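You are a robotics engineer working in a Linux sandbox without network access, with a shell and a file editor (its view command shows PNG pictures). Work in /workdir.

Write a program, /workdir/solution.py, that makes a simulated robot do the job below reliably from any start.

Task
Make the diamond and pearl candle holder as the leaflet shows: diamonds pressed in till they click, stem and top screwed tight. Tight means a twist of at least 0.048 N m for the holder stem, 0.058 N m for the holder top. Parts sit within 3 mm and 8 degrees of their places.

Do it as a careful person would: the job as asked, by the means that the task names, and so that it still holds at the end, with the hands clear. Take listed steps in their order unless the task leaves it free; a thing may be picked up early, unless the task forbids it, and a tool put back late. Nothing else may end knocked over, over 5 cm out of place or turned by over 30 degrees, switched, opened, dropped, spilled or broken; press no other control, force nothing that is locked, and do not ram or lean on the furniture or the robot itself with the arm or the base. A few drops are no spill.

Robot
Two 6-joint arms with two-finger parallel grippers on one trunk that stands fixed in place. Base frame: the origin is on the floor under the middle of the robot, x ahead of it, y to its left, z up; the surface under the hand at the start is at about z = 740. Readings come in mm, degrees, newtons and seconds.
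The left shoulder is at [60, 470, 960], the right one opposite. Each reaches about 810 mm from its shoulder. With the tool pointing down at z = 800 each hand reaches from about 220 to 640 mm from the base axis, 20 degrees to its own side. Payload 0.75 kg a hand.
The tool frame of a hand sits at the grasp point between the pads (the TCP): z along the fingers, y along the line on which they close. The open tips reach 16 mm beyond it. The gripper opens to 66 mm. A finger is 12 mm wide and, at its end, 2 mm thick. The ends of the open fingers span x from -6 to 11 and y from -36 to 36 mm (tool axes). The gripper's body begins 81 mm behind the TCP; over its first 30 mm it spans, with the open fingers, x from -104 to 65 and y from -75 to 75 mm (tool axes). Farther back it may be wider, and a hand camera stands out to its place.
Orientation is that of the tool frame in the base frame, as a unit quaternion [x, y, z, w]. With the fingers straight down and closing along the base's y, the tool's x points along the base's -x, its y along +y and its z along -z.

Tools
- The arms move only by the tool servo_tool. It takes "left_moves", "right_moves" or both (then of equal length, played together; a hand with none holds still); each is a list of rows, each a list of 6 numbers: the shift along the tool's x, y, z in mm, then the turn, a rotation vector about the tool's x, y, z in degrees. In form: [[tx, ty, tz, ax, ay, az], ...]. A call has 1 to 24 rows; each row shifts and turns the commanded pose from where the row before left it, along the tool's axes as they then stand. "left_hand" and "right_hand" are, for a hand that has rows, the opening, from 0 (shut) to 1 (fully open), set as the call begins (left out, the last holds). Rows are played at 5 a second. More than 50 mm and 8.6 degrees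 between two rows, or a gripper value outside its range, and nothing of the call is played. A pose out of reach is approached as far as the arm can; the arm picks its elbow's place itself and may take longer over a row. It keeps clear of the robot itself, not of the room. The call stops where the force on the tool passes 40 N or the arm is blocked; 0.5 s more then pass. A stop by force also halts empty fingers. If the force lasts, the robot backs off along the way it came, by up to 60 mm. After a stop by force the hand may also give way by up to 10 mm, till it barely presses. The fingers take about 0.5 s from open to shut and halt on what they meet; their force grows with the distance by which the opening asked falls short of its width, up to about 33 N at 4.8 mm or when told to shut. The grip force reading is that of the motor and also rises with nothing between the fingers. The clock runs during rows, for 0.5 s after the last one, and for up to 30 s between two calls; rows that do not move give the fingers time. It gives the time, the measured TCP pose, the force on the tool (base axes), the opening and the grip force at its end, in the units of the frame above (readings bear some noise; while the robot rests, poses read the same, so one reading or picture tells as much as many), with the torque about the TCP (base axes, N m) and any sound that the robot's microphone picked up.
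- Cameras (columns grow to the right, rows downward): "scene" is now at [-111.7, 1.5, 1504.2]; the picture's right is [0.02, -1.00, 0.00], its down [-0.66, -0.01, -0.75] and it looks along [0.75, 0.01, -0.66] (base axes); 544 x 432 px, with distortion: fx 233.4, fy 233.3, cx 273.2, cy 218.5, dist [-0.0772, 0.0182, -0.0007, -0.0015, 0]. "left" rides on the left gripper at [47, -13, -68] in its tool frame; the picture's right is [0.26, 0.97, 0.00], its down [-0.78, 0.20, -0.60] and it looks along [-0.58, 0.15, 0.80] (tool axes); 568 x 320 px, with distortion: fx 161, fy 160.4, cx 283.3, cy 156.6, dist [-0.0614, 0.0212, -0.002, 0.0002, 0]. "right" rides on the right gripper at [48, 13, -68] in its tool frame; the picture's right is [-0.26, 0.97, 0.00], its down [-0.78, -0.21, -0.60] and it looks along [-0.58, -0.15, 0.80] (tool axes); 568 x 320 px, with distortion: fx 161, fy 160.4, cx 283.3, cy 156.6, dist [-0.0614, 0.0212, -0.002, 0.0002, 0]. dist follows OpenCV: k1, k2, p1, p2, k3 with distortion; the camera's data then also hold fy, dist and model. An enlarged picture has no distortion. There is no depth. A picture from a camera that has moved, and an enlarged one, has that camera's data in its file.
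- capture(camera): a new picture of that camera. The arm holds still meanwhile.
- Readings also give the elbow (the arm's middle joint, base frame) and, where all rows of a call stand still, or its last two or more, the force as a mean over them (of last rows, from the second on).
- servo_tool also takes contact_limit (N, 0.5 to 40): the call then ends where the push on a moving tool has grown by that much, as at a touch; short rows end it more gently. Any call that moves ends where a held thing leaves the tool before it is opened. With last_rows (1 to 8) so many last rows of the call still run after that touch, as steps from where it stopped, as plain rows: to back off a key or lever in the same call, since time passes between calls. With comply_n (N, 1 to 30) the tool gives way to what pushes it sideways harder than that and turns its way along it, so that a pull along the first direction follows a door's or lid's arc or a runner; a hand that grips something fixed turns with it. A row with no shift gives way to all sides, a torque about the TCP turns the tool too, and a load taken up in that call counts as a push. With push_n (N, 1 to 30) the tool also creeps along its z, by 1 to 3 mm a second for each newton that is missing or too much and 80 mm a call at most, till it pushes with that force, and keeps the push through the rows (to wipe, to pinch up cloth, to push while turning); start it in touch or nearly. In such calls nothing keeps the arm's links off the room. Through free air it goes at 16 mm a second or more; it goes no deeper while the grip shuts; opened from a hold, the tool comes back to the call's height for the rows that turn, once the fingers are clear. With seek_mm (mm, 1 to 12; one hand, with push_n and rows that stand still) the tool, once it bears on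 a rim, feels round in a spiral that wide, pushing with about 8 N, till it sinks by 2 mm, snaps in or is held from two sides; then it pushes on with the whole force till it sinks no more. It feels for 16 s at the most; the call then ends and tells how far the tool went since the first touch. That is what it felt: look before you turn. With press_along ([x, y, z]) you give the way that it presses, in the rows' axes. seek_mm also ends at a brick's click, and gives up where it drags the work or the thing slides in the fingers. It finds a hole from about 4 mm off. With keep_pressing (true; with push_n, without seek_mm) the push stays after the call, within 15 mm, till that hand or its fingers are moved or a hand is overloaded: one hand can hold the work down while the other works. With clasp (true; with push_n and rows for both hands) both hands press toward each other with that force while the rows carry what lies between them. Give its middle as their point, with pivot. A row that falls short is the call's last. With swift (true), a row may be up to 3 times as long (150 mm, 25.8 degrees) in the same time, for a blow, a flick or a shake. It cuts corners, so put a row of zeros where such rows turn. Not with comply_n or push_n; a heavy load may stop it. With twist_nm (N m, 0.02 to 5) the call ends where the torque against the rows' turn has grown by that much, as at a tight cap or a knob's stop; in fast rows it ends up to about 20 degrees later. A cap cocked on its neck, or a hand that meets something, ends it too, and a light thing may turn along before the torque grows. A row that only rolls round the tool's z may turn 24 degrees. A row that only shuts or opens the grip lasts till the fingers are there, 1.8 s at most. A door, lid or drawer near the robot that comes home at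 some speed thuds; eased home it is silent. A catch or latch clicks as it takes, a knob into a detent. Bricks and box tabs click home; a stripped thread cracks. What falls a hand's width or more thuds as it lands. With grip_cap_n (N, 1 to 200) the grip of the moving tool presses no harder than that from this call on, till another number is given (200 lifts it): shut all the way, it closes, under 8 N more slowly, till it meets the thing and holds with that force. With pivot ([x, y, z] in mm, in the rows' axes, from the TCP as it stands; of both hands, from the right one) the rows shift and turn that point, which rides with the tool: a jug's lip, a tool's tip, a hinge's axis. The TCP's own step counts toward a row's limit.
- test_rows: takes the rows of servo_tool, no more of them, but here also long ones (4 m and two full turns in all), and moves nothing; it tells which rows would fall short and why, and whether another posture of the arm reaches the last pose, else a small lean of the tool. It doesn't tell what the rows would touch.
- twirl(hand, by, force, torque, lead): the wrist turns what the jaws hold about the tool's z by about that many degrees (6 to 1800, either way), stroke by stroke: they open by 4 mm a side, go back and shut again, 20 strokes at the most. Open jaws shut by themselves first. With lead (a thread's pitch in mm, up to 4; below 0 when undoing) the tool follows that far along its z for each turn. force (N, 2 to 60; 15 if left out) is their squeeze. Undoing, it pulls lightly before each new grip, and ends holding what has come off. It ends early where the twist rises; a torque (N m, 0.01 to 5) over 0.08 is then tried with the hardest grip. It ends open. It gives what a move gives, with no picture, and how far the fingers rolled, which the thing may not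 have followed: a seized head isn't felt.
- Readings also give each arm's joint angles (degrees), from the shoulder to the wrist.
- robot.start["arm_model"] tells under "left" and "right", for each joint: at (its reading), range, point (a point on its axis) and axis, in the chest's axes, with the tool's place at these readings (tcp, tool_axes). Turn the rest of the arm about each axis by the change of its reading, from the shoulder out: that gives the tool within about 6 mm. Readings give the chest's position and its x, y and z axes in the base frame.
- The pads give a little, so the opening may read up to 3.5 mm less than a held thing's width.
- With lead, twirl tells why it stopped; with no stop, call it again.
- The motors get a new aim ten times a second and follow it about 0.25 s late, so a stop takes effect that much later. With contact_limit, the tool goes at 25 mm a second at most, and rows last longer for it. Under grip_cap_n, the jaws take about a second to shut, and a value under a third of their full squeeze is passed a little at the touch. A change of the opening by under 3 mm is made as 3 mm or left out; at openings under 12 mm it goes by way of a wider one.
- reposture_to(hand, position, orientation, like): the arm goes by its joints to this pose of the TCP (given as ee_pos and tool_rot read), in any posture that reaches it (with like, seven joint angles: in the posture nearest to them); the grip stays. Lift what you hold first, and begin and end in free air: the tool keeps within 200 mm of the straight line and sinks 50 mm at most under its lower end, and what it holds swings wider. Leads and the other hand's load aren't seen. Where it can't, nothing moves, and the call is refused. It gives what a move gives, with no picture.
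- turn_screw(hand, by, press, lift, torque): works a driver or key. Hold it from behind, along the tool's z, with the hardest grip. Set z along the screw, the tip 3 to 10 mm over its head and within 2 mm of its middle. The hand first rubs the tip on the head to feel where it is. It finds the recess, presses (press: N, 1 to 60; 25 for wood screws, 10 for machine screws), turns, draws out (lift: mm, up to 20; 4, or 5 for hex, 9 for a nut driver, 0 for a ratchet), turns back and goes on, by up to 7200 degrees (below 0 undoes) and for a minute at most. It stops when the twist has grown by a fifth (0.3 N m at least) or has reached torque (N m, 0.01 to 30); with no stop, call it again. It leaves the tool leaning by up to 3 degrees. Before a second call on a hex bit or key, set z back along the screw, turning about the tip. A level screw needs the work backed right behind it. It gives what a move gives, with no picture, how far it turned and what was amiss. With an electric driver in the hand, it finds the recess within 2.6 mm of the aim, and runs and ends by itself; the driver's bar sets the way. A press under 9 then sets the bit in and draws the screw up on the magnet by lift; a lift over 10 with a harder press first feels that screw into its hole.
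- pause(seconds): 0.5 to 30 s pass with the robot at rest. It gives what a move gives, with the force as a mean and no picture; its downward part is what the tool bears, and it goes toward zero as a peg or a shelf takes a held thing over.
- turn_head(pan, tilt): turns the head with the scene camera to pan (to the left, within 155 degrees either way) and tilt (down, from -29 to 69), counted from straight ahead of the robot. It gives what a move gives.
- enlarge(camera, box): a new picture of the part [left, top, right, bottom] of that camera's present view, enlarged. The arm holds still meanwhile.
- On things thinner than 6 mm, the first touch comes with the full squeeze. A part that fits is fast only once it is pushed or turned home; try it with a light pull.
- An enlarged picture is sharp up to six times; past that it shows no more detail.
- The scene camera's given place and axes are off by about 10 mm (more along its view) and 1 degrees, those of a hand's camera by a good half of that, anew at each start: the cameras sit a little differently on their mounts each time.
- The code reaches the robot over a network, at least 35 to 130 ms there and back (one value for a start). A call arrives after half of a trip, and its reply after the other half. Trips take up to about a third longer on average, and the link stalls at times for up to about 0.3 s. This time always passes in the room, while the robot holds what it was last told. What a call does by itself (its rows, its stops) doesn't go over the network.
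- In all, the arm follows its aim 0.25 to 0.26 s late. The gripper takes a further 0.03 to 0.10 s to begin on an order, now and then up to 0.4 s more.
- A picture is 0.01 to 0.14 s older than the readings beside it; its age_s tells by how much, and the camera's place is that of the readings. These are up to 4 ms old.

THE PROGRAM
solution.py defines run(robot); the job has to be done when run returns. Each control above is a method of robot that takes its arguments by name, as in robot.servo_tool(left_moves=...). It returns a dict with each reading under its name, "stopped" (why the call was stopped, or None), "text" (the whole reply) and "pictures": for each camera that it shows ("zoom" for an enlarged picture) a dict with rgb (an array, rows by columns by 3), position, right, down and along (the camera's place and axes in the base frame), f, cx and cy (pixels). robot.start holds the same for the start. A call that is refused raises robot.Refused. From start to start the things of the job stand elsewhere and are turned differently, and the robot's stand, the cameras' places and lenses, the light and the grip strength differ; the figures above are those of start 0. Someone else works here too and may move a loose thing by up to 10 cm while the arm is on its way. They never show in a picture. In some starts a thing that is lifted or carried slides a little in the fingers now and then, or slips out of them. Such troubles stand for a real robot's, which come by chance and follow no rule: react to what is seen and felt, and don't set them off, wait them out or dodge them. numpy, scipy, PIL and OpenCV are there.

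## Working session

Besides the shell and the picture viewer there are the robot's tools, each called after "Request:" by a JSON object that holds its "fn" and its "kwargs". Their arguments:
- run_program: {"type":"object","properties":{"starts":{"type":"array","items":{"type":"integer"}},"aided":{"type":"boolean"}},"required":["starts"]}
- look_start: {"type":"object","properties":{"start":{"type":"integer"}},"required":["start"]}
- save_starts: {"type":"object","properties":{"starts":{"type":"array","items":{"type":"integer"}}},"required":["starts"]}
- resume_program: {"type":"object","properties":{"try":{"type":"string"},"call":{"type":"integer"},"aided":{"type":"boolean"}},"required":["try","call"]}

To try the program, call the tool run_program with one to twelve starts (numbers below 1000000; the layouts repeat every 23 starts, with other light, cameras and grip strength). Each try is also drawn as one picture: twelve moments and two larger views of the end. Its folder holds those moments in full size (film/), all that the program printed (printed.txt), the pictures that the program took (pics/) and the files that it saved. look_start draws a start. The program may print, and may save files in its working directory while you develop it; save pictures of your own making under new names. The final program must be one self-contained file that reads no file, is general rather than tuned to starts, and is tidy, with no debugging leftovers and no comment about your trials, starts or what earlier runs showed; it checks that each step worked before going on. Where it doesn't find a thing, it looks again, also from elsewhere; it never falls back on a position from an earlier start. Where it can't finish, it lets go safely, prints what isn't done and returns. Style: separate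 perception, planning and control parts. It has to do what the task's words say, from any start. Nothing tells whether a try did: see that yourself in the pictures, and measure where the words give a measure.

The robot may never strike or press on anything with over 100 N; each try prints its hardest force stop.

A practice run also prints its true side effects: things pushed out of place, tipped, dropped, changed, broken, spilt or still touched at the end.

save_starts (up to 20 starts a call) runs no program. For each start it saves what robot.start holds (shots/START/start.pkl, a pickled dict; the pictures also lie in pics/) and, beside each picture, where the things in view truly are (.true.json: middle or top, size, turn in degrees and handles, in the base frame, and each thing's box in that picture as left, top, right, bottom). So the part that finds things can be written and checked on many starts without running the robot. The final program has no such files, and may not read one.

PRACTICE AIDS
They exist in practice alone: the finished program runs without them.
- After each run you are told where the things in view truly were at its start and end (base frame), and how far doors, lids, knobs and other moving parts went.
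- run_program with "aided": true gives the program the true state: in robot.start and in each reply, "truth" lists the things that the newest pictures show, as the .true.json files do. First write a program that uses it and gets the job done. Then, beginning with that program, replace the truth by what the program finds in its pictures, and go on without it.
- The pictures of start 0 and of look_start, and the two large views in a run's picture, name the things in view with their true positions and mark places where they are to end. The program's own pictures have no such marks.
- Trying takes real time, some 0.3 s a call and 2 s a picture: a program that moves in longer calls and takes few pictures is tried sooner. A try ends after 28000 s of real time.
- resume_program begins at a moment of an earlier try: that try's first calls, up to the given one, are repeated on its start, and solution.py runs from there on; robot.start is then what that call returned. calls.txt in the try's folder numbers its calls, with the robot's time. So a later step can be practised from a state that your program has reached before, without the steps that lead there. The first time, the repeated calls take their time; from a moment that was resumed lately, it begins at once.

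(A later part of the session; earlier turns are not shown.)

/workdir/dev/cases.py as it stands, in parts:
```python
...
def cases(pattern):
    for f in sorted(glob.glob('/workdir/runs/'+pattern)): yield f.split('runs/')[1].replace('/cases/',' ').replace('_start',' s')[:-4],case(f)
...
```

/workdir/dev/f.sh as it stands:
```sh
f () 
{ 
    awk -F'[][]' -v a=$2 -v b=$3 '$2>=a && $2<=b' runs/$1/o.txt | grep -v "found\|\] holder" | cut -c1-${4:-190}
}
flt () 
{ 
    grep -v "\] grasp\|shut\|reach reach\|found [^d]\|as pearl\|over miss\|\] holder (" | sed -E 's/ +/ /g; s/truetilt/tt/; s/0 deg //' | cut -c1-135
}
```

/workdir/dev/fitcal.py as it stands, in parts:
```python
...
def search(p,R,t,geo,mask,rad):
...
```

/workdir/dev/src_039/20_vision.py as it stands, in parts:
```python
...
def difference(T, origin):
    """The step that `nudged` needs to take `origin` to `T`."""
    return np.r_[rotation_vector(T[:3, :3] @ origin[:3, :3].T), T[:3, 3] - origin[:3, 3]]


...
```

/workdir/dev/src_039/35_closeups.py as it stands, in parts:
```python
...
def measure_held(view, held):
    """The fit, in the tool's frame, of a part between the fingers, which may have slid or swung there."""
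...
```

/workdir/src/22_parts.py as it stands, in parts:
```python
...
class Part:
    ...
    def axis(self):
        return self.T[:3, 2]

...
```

```bash
cd /workdir; . dev/f.sh; for s in 29 27 23; do echo == $s; n=$(grep -m1 "no longer where" runs/040_start$s/o.txt | sed -E 's/^\[([0-9]+)\].*/\1/'); awk -F'[][]' -v a=$((n-50)) -v b=$((n+35)) '$2>=a && $2<=b' runs/040_start$s/o.txt | grep -v "found\|grasp\|shut" | sed -E 's/ +/ /g' | cut -c1-170; done
```

```text
== 29
[719] over miss [ 0.3 -1. 0.9] F [1.9, 2.4, 3.8] gap 45.2 
[720] in miss [ 0.9 1.5 -0.3] F [0.6, 2.5, 11.4] gap 45.2 
[728] over miss [ 0.1 0.1 -1.7] F [-0.3, 1.2, 2.8] gap 45.2 
[729] in miss [ 0.4 2.9 -1.2] F [4.0, 6.0, 12.2] gap 45.0 
[737] over miss [-0.5 -0.2 0.2] F [0.2, -1.3, 2.6] gap 45.0 
[738] in miss [ 0.8 1.8 -1.1] F [-1.8, -3.8, 9.9] gap 45.0 
[746] over miss [-0.5 -0.3 -0.5] F [1.1, 2.6, 3.8] gap 45.0 
[747] in miss [ 0.2 1.3 -1.2] F [-0.2, 0.0, 11.0] gap 45.0 
[753] over miss [0.2 0.5 0.9] F [1.6, 2.5, 2.6] gap 45.0 
[754] in miss [ 1.1 -0. -5.2] F [1.1, 1.6, 3.0] gap 45.0 
[755] down miss [-0.8 -2. -6. ] F [-2.7, -2.7, 5.8] gap 45.0 
[761] holder sup 0.32 n 1565 at [343. -16.4 736.8] tilt 1 moved [ 0.3 0.4 -1.9] 1 deg err [-1. -4.3 -3.2] truetilt 0 yawerr 0
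[763] holder aside [-20. 0. 30.] sup 0.28 n 1569 at [339.6 -14.6 740.9] tilt 1 moved [-3.1 2.3 2.2] 1 deg err [-4.3 -2.5 0.9] truetilt 0 yawerr 0
[764] TROUBLE the holder is no longer where it was 
[775] holder (0.3, array([341.9 , -14.87, 739.28])) (0.3, array([341.86, -14.89, 739.38]))
[777] holder sup 0.35 n 1559 at [342.2 -16.4 737.9] tilt 0 moved [ 0.3 -1.5 -2.1] 0 deg err [-1.9 -4.4 -2.1] truetilt 0 yawerr 0
[779] holder aside [-20. 0. 30.] sup 0.30 n 1520 at [342.7 -15.9 738.1] tilt 0 moved [ 0.8 -1.1 -1.9] 0 deg err [-1.3 -3.9 -1.9] truetilt 0 yawerr 0
[781] sits sup 0.10 n 704 at [340.7 -16.1 852.4] tilt 1 moved [-0.7 -0.2 -3.2] 1 deg err [-69.3 292.9 87.4] truetilt 96
[784] holder sup 0.32 n 1381 at [342.1 -15.6 736.7] tilt 1 moved [-0.1 0.8 -1.2] 1 deg err [-1.9 -3.5 -3.3] truetilt 0 yawerr -0
[786] holder aside [-20. 0. 30.] sup 0.26 n 1132 at [342.2 -15.8 737. ] tilt 1 moved [ 0.1 0.6 -0.9] 1 deg err [-1.7 -3.7 -3. ] truetilt 0 yawerr 0
[787] TROUBLE the holder is no longer where it was 
[799] holder (0.3, array([341.81, -14.85, 739.41])) (0.3, array([341.8 , -14.84, 739.46]))
== 27
 [515.09 -17.79 740.67]
[495] holder sup 0.39 n 371 at [349.4 -8.5 742.2] tilt 1 moved [0.2 0.1 2.2] 1 deg err [-3.6 0.7 2.2] truetilt 0 yawerr -0
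[497] holder aside [ 0. 40. 30.] sup 0.36 n 430 at [349.2 -8.4 742.6] tilt 1 moved [0. 0.2 2.6] 1 deg err [-3.8 0.7 2.6] truetilt 0 yawerr -0
[500] over miss [-0.6 0.3 -1.5] F [-6.5, 4.2, 3.9] gap 6.7 
[501] in miss [-0.4 -1.6 -0.9] F [-6.8, 7.3, 6.7] gap 6.7 
[505] over miss [-0.4 -0.5 1.1] F [-4.4, 2.7, 1.7] gap 6.7 
[506] in miss [-0.2 -1.3 -0.5] F [-7.0, 6.8, 8.7] gap 6.7 
[514] over miss [-2. -1. 0.3] F [-7.6, 6.2, 3.3] gap 6.7 
[515] in miss [-1.7 -2.1 -0.5] F [-7.9, 6.7, 8.9] gap 6.7 
[521] over miss [0.1 0.7 0.2] F [-6.6, 4.6, 3.4] gap 6.7 
[522] in miss [ 0.9 -0.5 -0.4] F [-5.8, 6.2, 6.2] gap 6.7 
[524] over miss [-0.7 -0. -1.1] F [-6.8, 6.8, 3.3] gap 6.7 
[525] in miss [-1.1 -2.9 -1.1] F [-7.6, 5.8, 8.5] gap 6.7 
[533] over miss [-0.4 1. -0. ] F [-4.3, 4.3, 3.2] gap 6.7 
[534] in miss [-0.5 1.5 -5.5] F [-5.5, 7.5, 4.5] gap 6.7 
[535] down miss [ 0.7 1.2 -3.4] F [-6.6, 6.9, 8.1] gap 6.7 
[541] holder sup 0.32 n 939 at [349.5 -8.5 742.2] tilt 0 moved [ 0.1 -0. -0. ] 1 deg err [-3.5 0.5 2.2] truetilt 0 yawerr -0
[543] holder aside [-20. 0. 30.] sup 0.32 n 849 at [350.4 -10.6 740. ] tilt 1 moved [ 1. -2.2 -2.2] 1 deg err [-2.8 -1.5 -0. ] truetilt 0 yawerr -0
[544] TROUBLE the holder is no longer where it was 
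[555] holder (0.38, array([349.36, -8.47, 739.51])) (0.38, array([349.03, -7.65, 739.27]))
[558] holder sup 0.38 n 926 at [347.7 -10.4 740.2] tilt 0 moved [-1.6 -2. 0.2] 0 deg err [-5.3 -1.4 0.2] truetilt 0 yawerr -0
[560] holder aside [-20. 0. 30.] sup 0.37 n 909 at [348.1 -10.3 740.2] tilt 0 moved [-1.2 -1.8 0.2] 0 deg err [-4.8 -1.3 0.2] truetilt 0 yawerr 0
[562] sits sup 0.23 n 308 at [347. -9.9 800.1] tilt 1 moved [-0.5 0.3 1.9] 1 deg err [ 1. 20.1 21.1] truetilt 68
[564] holder sup 0.34 n 864 at [348.1 -9.6 738.9] tilt 1 moved [ 0.4 0.9 -1.3] 1 deg err [-4.9 -0.7 -1.1] truetilt 0 yawerr -0
[566] holder aside [-20. 0. 30.] sup 0.38 n 862 at [348.4 -9.6 739.4] tilt 1 moved [ 0.6 0.8 -0.8] 1 deg err [-4.6 -0.8 -0.6] truetilt 0 yawerr 0
[568] sits sup 0.25 n 309 at [348.7 -11.3 787.1] tilt 1 moved [ 0. -0.6 -10.3] 0 deg err [ 2.7 18.7 8.1] truetilt 68
[571] holder sup 0.30 n 918 at [349.9 -12. 738. ] tilt 1 moved [ 1.5 -2.4 -1.4] 2 deg err [-3.2 -2.8 -2. ] truetilt 0 yawerr -1
[573] holder aside [-20. 0. 30.] sup 0.33 n 918 at [348.2 -9.9 740.3] tilt 0 moved [-0.2 -0.3 0.9] 1 deg err [-4.8 -0.9 0.3] truetilt 0 yawerr -0
[574] TROUBLE the holder is no longer where it was 
== 23
[915] holder (0.55, array([310.44, -30.76, 738.54])) (0.56, array([310.37, -30.77, 738.71]))
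[919] onholder holder top sup 0.34 n 712 at [337.7 -29. 758.6] tilt 96 moved [0. 0. 0.] 0 deg err [-143.3 463. -4.4] truetilt 43
[919] TROUBLE no holder top is to be had 
[930] holder (0.56, array([310.35, -30.74, 738.7 ])) (0.56, array([310.36, -30.74, 738.67]))
[934] onholder holder top sup 0.37 n 850 at [307. -44.2 856.2] tilt 44 moved [0. 0. 0.] 0 deg err [-174. 447.8 93.2] truetilt 43
[934] TROUBLE no holder top is to be had 
[945] holder (0.55, array([310.42, -30.73, 738.54])) (0.55, array([310.42, -30.72, 738.54]))
[947] holder sup 0.37 n 1570 at [312. -27.8 737.4] tilt 1 moved [ 1.6 2.9 -2.6] 1 deg err [ 4. 0.3 -2.6] truetilt 0 yawerr -1
[949] holder aside [-20. 0. 30.] sup 0.33 n 1543 at [311.9 -28. 737.6] tilt 0 moved [ 1.5 2.7 -2.4] 0 deg err [ 3.9 0. -2.4] truetilt 0 yawerr -1
[951] sits sup 0.11 n 704 at [310.2 -27.3 855. ] tilt 2 moved [-0.6 -0.5 -0.1] 1 deg err [-170.8 464.7 92. ] truetilt 43
[953] holder sup 0.32 n 1432 at [312.7 -30.3 738.6] tilt 1 moved [ 0.6 -2.5 1.2] 0 deg err [ 4.6 -2.3 -1.4] truetilt 0 yawerr -1
[955] holder aside [-20. 0. 30.] sup 0.31 n 1446 at [313.1 -30.3 737.7] tilt 1 moved [ 1.1 -2.4 0.3] 0 deg err [ 5. -2.2 -2.3] truetilt 0 yawerr -1
[956] TROUBLE the holder is no longer where it was 
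[967] holder (0.3, array([310.06, -30.67, 739.35])) (0.3, array([310.09, -30.68, 739.29]))
[969] holder sup 0.37 n 1565 at [312. -28.3 737.7] tilt 1 moved [ 1.9 2.4 -2.3] 1 deg err [ 3.9 -0.2 -2.3] truetilt 0 yawerr -1
[971] holder aside [-20. 0. 30.] sup 0.33 n 1539 at [312.6 -28.3 737.4] tilt 1 moved [ 2.5 2.4 -2.6] 1 deg err [ 4.5 -0.2 -2.6] truetilt 0 yawerr -0
[973] sits sup 0.11 n 704 at [310.2 -27.6 855.7] tilt 2 moved [-1. -0.5 0.3] 1 deg err [-170.8 464.4 92.7] truetilt 43
[975] holder sup 0.30 n 1424 at [312.4 -30.4 739.5] tilt 1 moved [ 0.5 -2.1 1.8] 0 deg err [ 4.4 -2.3 -0.5] truetilt 0 yawerr -1
[977] holder aside [-20. 0. 30.] sup 0.31 n 1435 at [312.8 -30.1 738.1] tilt 1 moved [ 0.9 -1.8 0.4] 0 deg err [ 4.8 -2. -1.9] truetilt 0 yawerr -2
[978] TROUBLE the holder is no longer where it was 
[989] holder (0.3, array([310.14, -30.66, 739.23])) (0.31, array([310.14, -30.68, 739.23]))
[991] holder sup 0.36 n 1566 at [311.6 -28.2 738. ] tilt 1 moved [ 1.5 2.5 -2. ] 1 deg err [ 3.6 -0.1 -2. ] truetilt 0 yawerr -1
```

```bash
cd /workdir; g(){ awk -F'[][]' -v a=$2 -v b=$3 '$2>=a && $2<=b' runs/$1/o.txt | grep -v "found\|shut" | sed -E 's/ +/ /g' | cut -c1-190; }; g 040_start29 660 722; echo; g 040_start27 440 497; echo;  g 040_start23 770 915
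```

```text
[660] over miss [1.2 0.9 1.9] F [2.4, 2.4, 3.3] gap 21.7 
[661] in miss [-0.1 0.3 -5.8] F [2.0, 3.3, 3.6] gap 21.7 
[662] down miss [ 0.1 0.3 -0.6] F [0.9, 0.6, 3.6] gap 21.6 
[668] holder sup 0.48 n 907 at [342.1 -15.9 738. ] tilt 1 moved [-0.5 0.2 0.6] 0 deg err [-2. -3.9 -2. ] truetilt 0 yawerr 0
[669] sits sup 0.81 n 139 at [341. -15.5 818. ] tilt 1 moved [-0.3 0.2 0.1] 1 deg err [-3. -3.5 -2. ] truetilt 2
[669] === STEP 11 holder top t 1162 cpu 182 wall 1415
[679] holder (0.56, array([342.35, -15.07, 738.29])) (0.56, array([342.3 , -15.07, 738.37]))
[683] inspect holder top sup 0.73 n 1408 at [ 571.5 -225.1 775.2] tilt 0 moved [ 0.2 -0.6 -0.4] 0 deg err [-3.5 -3.1 -0.8] truetilt 0
[683] grasp plan_grasp right 19.7 [ 0. 0. 3. -0. 20. 59.]
[685] confirm sup 0.61 n 704 at [ 572. -224.9 774.6] tilt 0 moved [ 0.5 0.2 -0.6] 0 deg err [-3. -2.9 -1.4] truetilt 0
[687] reach reaching for the holder top [ 0.32 0.49 -0.27] None
[691] held sup 0.58 n 567 at [ 282.9 -102.8 809.4] tilt 1 moved [ 0.2 -0.1 -0.1] 1 deg err [-2.1 -2.8 -1.6] truetilt 1
[693] holder sup 0.44 n 362 at [342.7 -16.8 738.7] tilt 0 moved [ 0.3 -1.7 -1.3] 0 deg err [-1.3 -4.8 -1.3] truetilt 0 yawerr 0
[700] over miss [ 0.2 0.1 -1.1] F [-0.1, -0.7, 2.5] gap 45.2 
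[701] in miss [ 1.2 1.9 -2. ] F [3.4, 5.7, 10.8] gap 45.4 
[707] over miss [-0.6 0.4 -1. ] F [1.0, 1.8, 3.0] gap 45.2 
[708] in miss [-0.3 2.9 -0.1] F [3.3, 5.0, 12.2] gap 45.2 
[710] over miss [-0.3 0.1 -0.5] F [1.3, 3.0, 3.3] gap 45.2 
[711] in miss [ 1.5 2.3 -0.1] F [2.5, 4.3, 12.7] gap 45.2 
[719] over miss [ 0.3 -1. 0.9] F [1.9, 2.4, 3.8] gap 45.2 
[720] in miss [ 0.9 1.5 -0.3] F [0.6, 2.5, 11.4] gap 45.2 

 [468.11 -13.15 740.5 ]
[445] holder (0.55, array([349.17, -8.6 , 739.59])) (0.55, array([349.15, -8.59, 739.62]))
[450] onholder holder stem sup 0.37 n 455 at [355. -17.5 754.9] tilt 106 moved [0. 0. 0.] 0 deg err [ -67. -101.5 7.9] truetilt 94
[456] inspect holder stem sup 0.56 n 456 at [415.9 84.5 745.4] tilt 96 moved [ 7.5 2. -9.8] 9 deg err [-6.1 0.5 -1.6] truetilt 94
[460] inspect holder stem sup 0.56 n 533 at [417.5 84.8 746.6] tilt 96 moved [1.6 0.3 1.2] 0 deg err [-4.5 0.8 -0.4] truetilt 94
[460] grasp plan_grasp left 193.7 [ 0. 96. -6. 0. 11. 21.]
[462] confirm sup 0.65 n 289 at [417.5 84.5 746.4] tilt 96 moved [ 1.6 -0. 1. ] 0 deg err [-4.5 0.5 -0.6] truetilt 94
[464] reach reaching for the holder stem [ 0.16 0.27 -0.25] None
[468] held sup 0.60 n 188 at [364.4 103.9 819.6] tilt 96 moved [ 1. 0.2 -1.2] 1 deg err [-3.6 -0.1 0.6] truetilt 94
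[472] reach putting the holder stem down [ 0.05 0.17 -0.02] None
[479] inspect holder stem sup 0.50 n 581 at [388.9 230. 747.2] tilt 94 moved [-1.2 -0.1 -5.1] 6 deg err [-4.1 0. 0.2] truetilt 94
[483] inspect holder stem sup 0.56 n 511 at [389.3 230.1 748. ] tilt 93 moved [0.5 0.1 0.8] 1 deg err [-3.7 0.1 1. ] truetilt 94
[483] grasp plan_grasp left 60.2 [30. 63. 12. -0. 17. 21.]
[485] confirm sup 0.49 n 291 at [388.8 230.8 747.7] tilt 95 moved [-0.5 0.7 -0.3] 1 deg err [-4.2 0.8 0.7] truetilt 94
[489] reach reaching for the holder stem [1.56 0.22 1.77] None
[493] held sup 0.52 n 235 at [318.8 212.4 817.8] tilt 40 moved [0.6 0.1 0.6] 2 deg err [-3.2 1.4 -0.2] truetilt 44
[495] holder sup 0.39 n 371 at [349.4 -8.5 742.2] tilt 1 moved [0.2 0.1 2.2] 1 deg err [-3.6 0.7 2.2] truetilt 0 yawerr -0
[497] holder aside [ 0. 40. 30.] sup 0.36 n 430 at [349.2 -8.4 742.6] tilt 1 moved [0. 0.2 2.6] 1 deg err [-3.8 0.7 2.6] truetilt 0 yawerr -0

[770] over miss [0.4 1.4 1.5] F [0.9, 0.6, 3.6] gap 22.2 
[771] in miss [1.5 2.5 1. ] F [-1.0, -3.0, 16.2] gap 22.2 
[777] over miss [-0.6 0.3 1. ] F [-0.1, 0.3, 2.9] gap 22.2 
[778] in miss [0.2 1.8 0.9] F [-0.6, -2.0, 15.1] gap 22.2 
[780] TROUBLE the white pearl does not go into its place 
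[792] holder (0.57, array([310.1 , -30.95, 738.85])) (0.58, array([310.06, -30.94, 738.92]))
[794] held sup 0.96 n 106 at [375.5 -15.3 787.8] tilt 150 moved [ 0.1 0. -0.7] 144 deg err [ 3.5 -1.3 -0.2] truetilt 31
[796] holder sup 0.61 n 474 at [311. -30.3 739.2] tilt 1 moved [ 0.9 0.6 -0.8] 1 deg err [ 2.9 -2.2 -0.8] truetilt 0 yawerr -0
[801] over miss [-0.5 -0. -0.9] F [0.8, 1.1, 2.4] gap 21.3 
[802] in miss [-0.4 -1. -6.9] F [-0.9, -2.7, 2.8] gap 21.3 
[803] down miss [ 0.1 -0.7 0. ] F [0.7, 1.8, 2.9] gap 21.3 
[809] holder sup 0.55 n 943 at [310.9 -29.7 739.7] tilt 0 moved [-0.1 0.7 0.5] 1 deg err [ 2.9 -1.7 -0.3] truetilt 0 yawerr -1
[810] sits sup 0.94 n 131 at [310.8 -30.2 820. ] tilt 1 moved [ 0.4 -0.5 0.3] 1 deg err [ 2.8 -1.2 -0. ] truetilt 0
[810] === STEP 11 holder top t 1392 cpu 278 wall 1684
[820] holder (0.56, array([310.17, -31.08, 738.72])) (0.56, array([310.13, -31.05, 738.8 ]))
[824] inspect holder top sup 0.72 n 1408 at [ 569.3 -267.6 776.2] tilt 0 moved [-0. 1.2 0.4] 0 deg err [ 1.3 -1.6 0.2] truetilt 0
[824] grasp plan_grasp right 13.2 [ 0. 0. 4. 0. 20. 59.]
[827] confirm sup 0.78 n 704 at [ 569.6 -267. 774.8] tilt 0 moved [ 0.3 0.6 -1.5] 0 deg err [ 1.6 -1. -1.2] truetilt 0
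[829] reach reaching for the holder top [ 0.25 -0.01 -0.35] None
[831] DROP holder top at [ 570.34 -267.03 785.57]
[833] TROUBLE lifting the holder top: the held thing has left the tool 
[845] holder (0.55, array([310.14, -31.12, 738.79])) (0.55, array([310.08, -31.1 , 738.92]))
[847] held sup 0.32 n 600 at [416.1 -99.4 805.8] tilt 18 moved [-3.7 -0.9 1.9] 18 deg err [ 7.1 0.6 11.8] truetilt 5
[850] holder aside [ 20. -20. 0.] sup 0.50 n 480 at [310.1 -30.3 735.5] tilt 0 moved [-0. 0.8 -4.5] 0 deg err [ 2.2 -2.3 -4.5] truetilt 0 yawerr -1
[855] over miss [-0.4 -0.4 2.3] F [-5.6, -9.5, 4.8] gap 45.3 
[856] in miss [0.7 4. 1.2] F [-3.9, -4.9, 10.4] gap 44.4 
[858] over miss [-0.5 -0.2 -0.1] F [9.3, 12.3, -1.2] gap 44.4 
[859] in miss [-0.4 0.3 1.4] F [1.6, 2.4, 15.0] gap 44.4 
[863] over miss [-0. 0.6 -0.4] F [-2.2, -5.2, 3.3] gap 44.4 
[864] in miss [0.2 1.7 1.5] F [3.8, 3.9, 15.5] gap 44.4 
[870] over miss [ 0.4 0.2 -0.5] F [-2.0, -2.4, 4.7] gap 44.4 
[871] in miss [0.7 1.1 1.4] F [0.1, -0.7, 15.3] gap 44.4 
[879] over miss [-1.3 -1.4 1.3] F [-3.2, -3.0, 3.8] gap 44.4 
[880] in miss [-1.3 -0.6 1.4] F [-4.8, -6.1, 12.6] gap 44.4 
[882] over miss [-0.5 0.1 -0.5] F [1.8, 0.6, 3.1] gap 44.4 
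[883] in miss [0. 1.1 1. ] F [-0.5, -1.5, 16.6] gap 44.4 
[887] over miss [ 0.1 -0.7 0.4] F [0.5, 0.3, 3.2] gap 44.4 
[888] in miss [-0.7 0.7 1.1] F [0.7, -0.4, 13.7] gap 44.4 
[890] over miss [-0.4 0.1 0.4] F [-6.3, -8.3, 0.8] gap 44.4 
[891] in miss [0.1 1.3 1.4] F [0.1, -2.6, 12.1] gap 44.4 
[893] TROUBLE the holder top does not go into its place 
[902] reach putting the holder top down [2.43 0.08 6.9 ] None
[915] holder (0.55, array([310.44, -30.76, 738.54])) (0.56, array([310.37, -30.77, 738.71]))
```

```bash
cd /workdir; cat > dev/t46.py <<'EOF'
import glob,re,sys
import numpy as np
for f in sorted(glob.glob('/workdir/runs/'+sys.argv[1]+'/o.txt')):
    step=None; held=hold=None; seq=[]; out=[]
    for l in open(f):
        m=re.search(r'=== STEP \d+ (.*?) t ',l)
        if m: step=m.group(1)
        if step!=sys.argv[2]: continue
        e=re.search(r'err \[([^\]]*)\]',l); e=np.array(e.group(1).split(),float) if e else None
        if '  held' in l: held=e; ht=re.search(r'tilt (\d+)',l).group(1),re.search(r'truetilt (\d+)',l) and re.search(r'truetilt (\d+)',l).group(1); hs=float(re.search(r'sup ([\d.]+)',l).group(1)); best=0; seq=[]
        elif re.search(r'\]   holder',l) and not seq and held is not None:
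            s=float(re.search(r'sup ([\d.]+)',l).group(1))
            if s>best: best=s; hold=e
        elif ' in miss' in l or ' down miss' in l:
            v=np.array(re.search(r'miss \[([^\]]*)\]',l).group(1).split(),float); seq.append(('d' if 'down' in l else '')+'%.1f'%v[2])
        if (' down miss' in l or 'does not go' in l) and held is not None and hold is not None:
            print(f.split('/')[-2],'rel',(hold-held).round(1),'sup %.2f %.2f'%(hs,best),'tilt',*ht,'|',' '.join(seq)); seq=[]
EOF
python3 dev/t46.py '0[34][06-9]_*' 'holder top'; echo; python3 dev/t46.py '0[34][06-9]_*' 'holder stem'
```

```text
036_start10 rel [-2.3  0.   0.1] sup 0.57 0.60 tilt 1 1 | -1.0 -4.9 d-0.0
036_start4 rel [ 2.3 -2.1  1.3] sup 0.64 0.50 tilt 0 0 | -2.1 -5.2 d-0.1
036_start5 rel [-0.2  0.2  1.8] sup 0.70 0.87 tilt 0 0 | -2.0 -4.9 d0.3
036_start6 rel [ 1.  -0.3 -0.2] sup 0.61 0.57 tilt 0 1 | -1.8 -4.5 d-0.1
036_start8 rel [-1.  -0.7  0.8] sup 0.63 0.69 tilt 1 1 | -1.5 -5.2 d0.0
037_start12 rel [-1.9 -0.7 -0.8] sup 0.68 0.61 tilt 1 1 | 0.2 -4.8 d0.1
037_start13 rel [-0.2 -0.1  0.7] sup 0.63 0.61 tilt 0 0 | -0.9 -5.1 d-0.3
037_start14 rel [-1.8 -0.4 -0.8] sup 0.57 0.60 tilt 1 0 | 0.4 -2.6 -5.0 d0.1
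037_start15 rel [-0.7  0.9 -1.2] sup 0.65 0.48 tilt 1 0 | 0.9 -4.8 d0.4
037_start16 rel [ 0.5 -0.8  1.6] sup 0.68 0.66 tilt 1 0 | -1.6 -4.9 d-0.0
037_start18 rel [ 0.2 -0.3 -0.3] sup 0.61 0.62 tilt 0 0 | -0.7 -4.8 d0.3
037_start19 rel [ 0.4 -0.2 -0.4] sup 0.66 0.65 tilt 0 0 | -0.3 -4.8 d0.4
039_start11 rel [1.4 1.3 0.4] sup 0.63 0.75 tilt 1 1 | -1.4 -4.8 d0.4
039_start17 rel [ 0.7 -0.3  0.1] sup 0.62 0.58 tilt 1 1 | -0.3 -4.6 d0.1
039_start23 rel [ 0.6 -0.6 -1.4] sup 0.52 0.62 tilt 5 2 | 1.0 -5.4 d-0.3
039_start24 rel [-1.1  0.  -0. ] sup 0.59 0.69 tilt 2 1 | -0.6 -5.2 d0.2
039_start28 rel [-0.2  0.4 -1.9] sup 0.63 0.60 tilt 0 1 | 0.6 -5.0 d0.1
039_start7 rel [0.6 0.6 0.8] sup 0.49 0.64 tilt 1 1 | -0.3 -5.2 d-0.0
039_start9 rel [ 0.2 -0.8  1.3] sup 0.61 0.76 tilt 1 1 | -1.9 -4.6 d-0.6
040_start23 rel [ -4.9  -2.9 -16.3] sup 0.32 0.50 tilt 18 5 | 1.2 1.4 1.5 1.4 1.4 1.0 1.1 1.4
040_start25 rel [-0.4 -0.2  0.9] sup 0.69 0.70 tilt 1 1 | -1.5 -5.0 d-0.1
040_start26 rel [-0.5  0.5  0.1] sup 0.54 0.70 tilt 1 1 | -1.3 -4.9 d-0.6
040_start28 rel [-0.2 -0.1 -0.5] sup 0.64 0.65 tilt 0 0 | -0.7 -5.0 d0.2
040_start29 rel [ 0.8 -2.   0.3] sup 0.58 0.44 tilt 1 1 | -2.0 -0.1 -0.1 -0.3 -1.2 -1.1 -1.2 -5.2 d-6.0
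040_start31 rel [-0.5 -0.8 -0.4] sup 0.62 0.63 tilt 3 2 | -0.6 -5.2 d-0.2

036_start10 rel [1.9 0.1 1. ] sup 0.66 0.62 tilt 1 0 | -0.5 -4.2 d-0.2
036_start11 rel [ 0.5  0.3 -0.4] sup 0.84 0.60 tilt 0 0 | -0.3 -4.0 d-0.1
036_start4 rel [-1.5 -1.4  0.9] sup 0.84 0.64 tilt 0 0 | -0.2 -4.0 d-0.1
036_start5 rel [ 0.3 -0.2  0.4] sup 0.85 0.59 tilt 1 0 | 0.3 -4.3 d-0.3
036_start6 rel [-0.3 -0.2  1.1] sup 0.86 0.69 tilt 0 0 | -1.1 -3.3 d0.6
036_start7 rel [-0.1 -0.1  1.9] sup 0.88 0.65 tilt 0 0 | -2.4 -4.4 d-0.5
036_start8 rel [1.  0.9 0.7] sup 0.90 0.66 tilt 1 1 | -1.2 -3.8 d0.2
036_start9 rel [ 0.6 -0.7 -1.1] sup 0.76 0.73 tilt 1 0 | 1.2 -4.0 d-0.1
037_start12 rel [-0.8 -0.4  2. ] sup 0.84 0.68 tilt 0 0 | -2.4 -4.4 d-0.4
037_start13 rel [-2.1 -0.4  2. ] sup 0.67 0.45 tilt 2 1 | -2.5 -0.5 -0.9 -0.8 -1.0 -1.0
037_start13 rel [-0.9  1.5  1.5] sup 0.61 0.48 tilt 3 3 | -2.8 -3.9 d-0.5
037_start14 rel [-0.2 -0.3  0.6] sup 0.82 0.64 tilt 0 0 | -0.8 -3.9 d-0.0
037_start15 rel [ 2.  -0.8  2.9] sup 0.67 0.47 tilt 0 0 | -1.9 -3.8 d0.2
037_start16 rel [-1.   0.3 -1.7] sup 0.87 0.67 tilt 0 1 | 0.3 -3.6 d-0.1
037_start18 rel [ 0.1 -0.5 -0.7] sup 0.81 0.62 tilt 0 0 | 0.2 -3.9 d-0.0
037_start19 rel [-1.2 -0.9  2.1] sup 0.92 0.71 tilt 0 0 | -2.7 -4.3 d-0.7
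039_start11 rel [ 1.1  0.4 -0.3] sup 0.81 0.68 tilt 0 0 | -0.0 -4.1 d-0.2
039_start17 rel [-1.1 -0.5  0.4] sup 0.85 0.61 tilt 1 1 | -1.2 -3.8 d0.2
039_start23 rel [-1.   0.9  3. ] sup 0.81 0.58 tilt 2 0 | -3.5 -5.2 d-1.4
039_start24 rel [2.9 0.4 0.7] sup 0.64 0.45 tilt 40 40 | -0.1 -4.2 d-0.3
039_start26 rel [ 0.7  1.  -1.1] sup 0.71 0.42 tilt 41 40 | -0.2 -3.9 d-0.1
039_start28 rel [ 0.2 -0.2 -2.7] sup 0.62 0.64 tilt 2 3 | 2.9 -0.3 -0.3 -3.7 d-3.6
039_start28 rel [0.8 0.4 1.4] sup 0.69 0.48 tilt 3 2 | -0.4 -0.1 -0.1 -0.3 -0.8 -4.5 d-3.6
039_start28 rel [-0.8 -0.4 -1.1] sup 0.82 0.54 tilt 24 23 | 0.2 -4.2 d-0.2
039_start7 rel [-0.5 -0.3  2.4] sup 0.89 0.62 tilt 1 1 | -3.0 -5.1 d-1.1
039_start9 rel [ 0.2 -0.8 -1.6] sup 0.75 0.76 tilt 1 1 | 1.4 -3.6 d0.4
040_start23 rel [-0.1  0.   2.6] sup 0.84 0.72 tilt 0 0 | -2.9 -4.9 d-0.9
040_start25 rel [ 0.3 -0.6  0.7] sup 0.91 0.65 tilt 1 1 | -0.5 -3.9 d0.1
040_start26 rel [1.6 1.6 0.5] sup 0.54 0.52 tilt 42 41 | 0.1 -4.1 d-0.2
040_start27 rel [-0.4 -0.7  2.4] sup 0.52 0.39 tilt 40 44 | -0.9 -0.5 -0.5 -0.4 -1.1 -5.5 d-3.4
040_start28 rel [-1.  -0.4 -2.8] sup 0.62 0.68 tilt 1 0 | 3.3 -3.9 d0.1
040_start29 rel [-1.  -0.6  0. ] sup 0.81 0.71 tilt 0 0 | -0.1 -3.9 d0.1
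040_start30 rel [-2.4  0.3  0. ] sup 0.79 0.72 tilt 1 2 | -0.5 -3.5 d-0.0
040_start31 rel [0.7 0.9 2.5] sup 0.87 0.69 tilt 0 0 | -2.3 -4.2 d-0.3
```

```bash
cd /workdir; python3 - <<'EOF'
import cv2,glob,numpy as np
fs=[glob.glob('/workdir/runs/040_start29/fits/%04d*'%n)[0] for n in (691,693,668,761)]
ims=[cv2.imread(f) for f in fs]; print([i.shape for i in ims])
cv2.imwrite('/tmp/a.png',np.vstack([np.hstack(ims[:2]),np.hstack(ims[2:])]))
EOF
```

```text
[(319, 568, 3), (319, 568, 3), (319, 568, 3), (319, 568, 3)]
```

View /tmp/a.png

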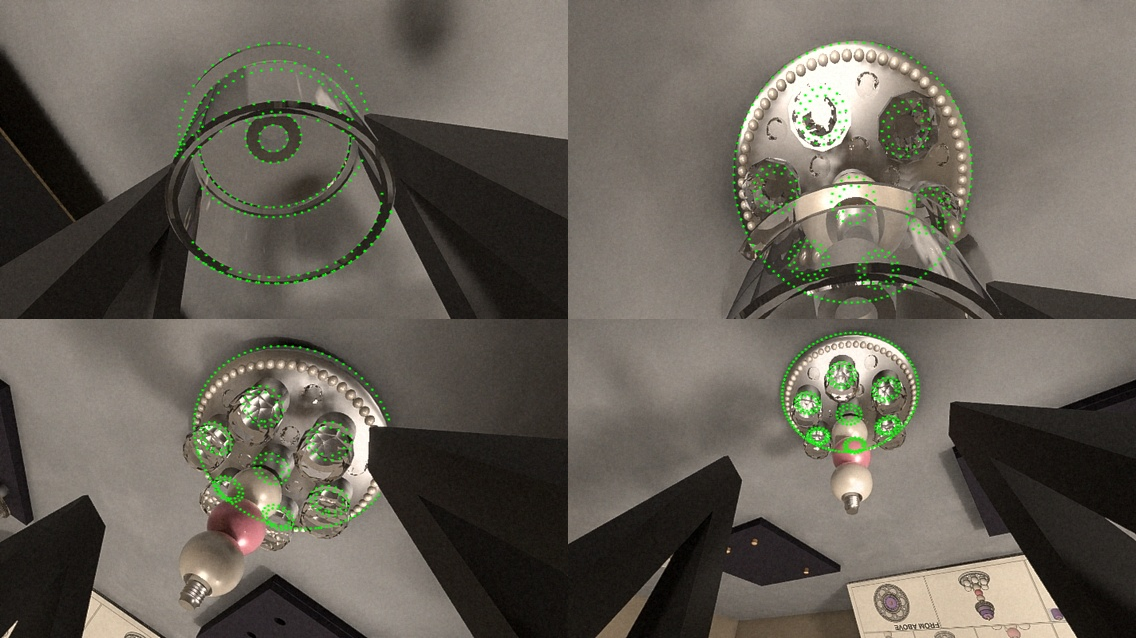

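```bash
cd /workdir; cat dev/cases.py; cat > dev/t47.py <<'EOF'
exec(open('/workdir/dev/cases.py').read())
for run,n in (('040_start29',693),('040_start27',495),('040_start27',497),('040_start25',None),('037_start13',None)):
    if n is None: continue
    f=glob.glob('/workdir/runs/%s/cases/%04d_*'%(run,n))[0]
    name,fit,part,views,scene,truth,held=load_case(f) if 'load_case' in globals() else None
    h=[x for x in held if x][0]
    g=measure_held(views[0],h)
    print(run,n,'held again',round(g.support,2),g.count,difference(g.T,h.T).round(1),'axis',g.T[:3,2].round(3),h.axis.round(3))
    print([ (t['name'],t['centre'],t['tilt']) for t in truth if 'holder' in t['name']], (views[0].hand@h.T)[:3,3], fit.T[:3,3])
EOF
```

```text
exec(open('/workdir/dev/lib.py').read())
import __main__
def _singletons():
    d={('g',k):v for k,v in globals().items() if isinstance(v,(type,Kind,Stand))}
    d.update({('seat',i):s for i,s in enumerate(SEATS)}); d['robot']=None; return d
class _Un(pickle.Unpickler):
    def persistent_load(s,k): return _singletons().get(k)
    def find_class(s,m,n): return globals()[n] if n in globals() and not m.startswith(('numpy','builtins','copyreg')) else super().find_class(m,n)
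def fix(v):
    if isinstance(v.rgb,tuple): v.rgb=cv2.imdecode(np.frombuffer(v.rgb[1],np.uint8),1)
    return v
def case(f):
    c=_Un(open(f,'rb')).load()
    for v in ([c[0]] if isinstance(c[0],View) else c[3]): fix(v)
    for sc in c:
        if isinstance(sc,Scene) and isinstance(sc.mounted,list): sc.mounted={k:0.0 for k in sc.mounted}
    return c
def cases(pattern):
    for f in sorted(glob.glob('/workdir/runs/'+pattern)): yield f.split('runs/')[1].replace('/cases/',' ').replace('_start',' s')[:-4],case(f)
NAMES={'holder foot':'holder foot','white pearl':'large white pearl','pink pearl':'large pink pearl','pearl band':'pearl band','candle':'votive candle','diamond':'large diamond','holder stem':'holder stem','holder top':'holder top'}
OFFS={'holder foot':-9,'diamond':3.6,'candle':-7.6}
def err(kind,T,truth):
    c=T[:3,3]-T[:3,2]*OFFS.get(kind.name,0); o=[t for t in truth or [] if t['name']==NAMES[kind.name]]
    if not o: return np.full(4,np.nan)
    t=min(o,key=lambda t:np.linalg.norm(np.array(t['centre'])-c)); tilt=angle_between(T[:3,2],Z); d=tilt-t['tilt']
    if kind.two_ended: d=min(d,180-tilt-t['tilt'],key=abs)
    return np.r_[c-t['centre'],wrap(azimuth_of(T[:3,0])-t['yaw'],60) if kind is FOOT else d]
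def crop(v,c,r,items=(),size=260):
    p=v.project(np.array(c,float)); k=v.scale(np.array(c,float))*r*2/size
    M=np.array([[k,0,p[0]-k*size/2],[0,k,p[1]-k*size/2]]); im=cv2.warpAffine(v.rgb[...,::-1],M,(size,size),flags=cv2.INTER_CUBIC|cv2.WARP_INVERSE_MAP)
    for px,col in items:
        for u in (px-M[:,2])/k: cv2.circle(im,tuple(np.rint(u*16).astype(int)),12,col,-1,cv2.LINE_AA,4)
    return im
```

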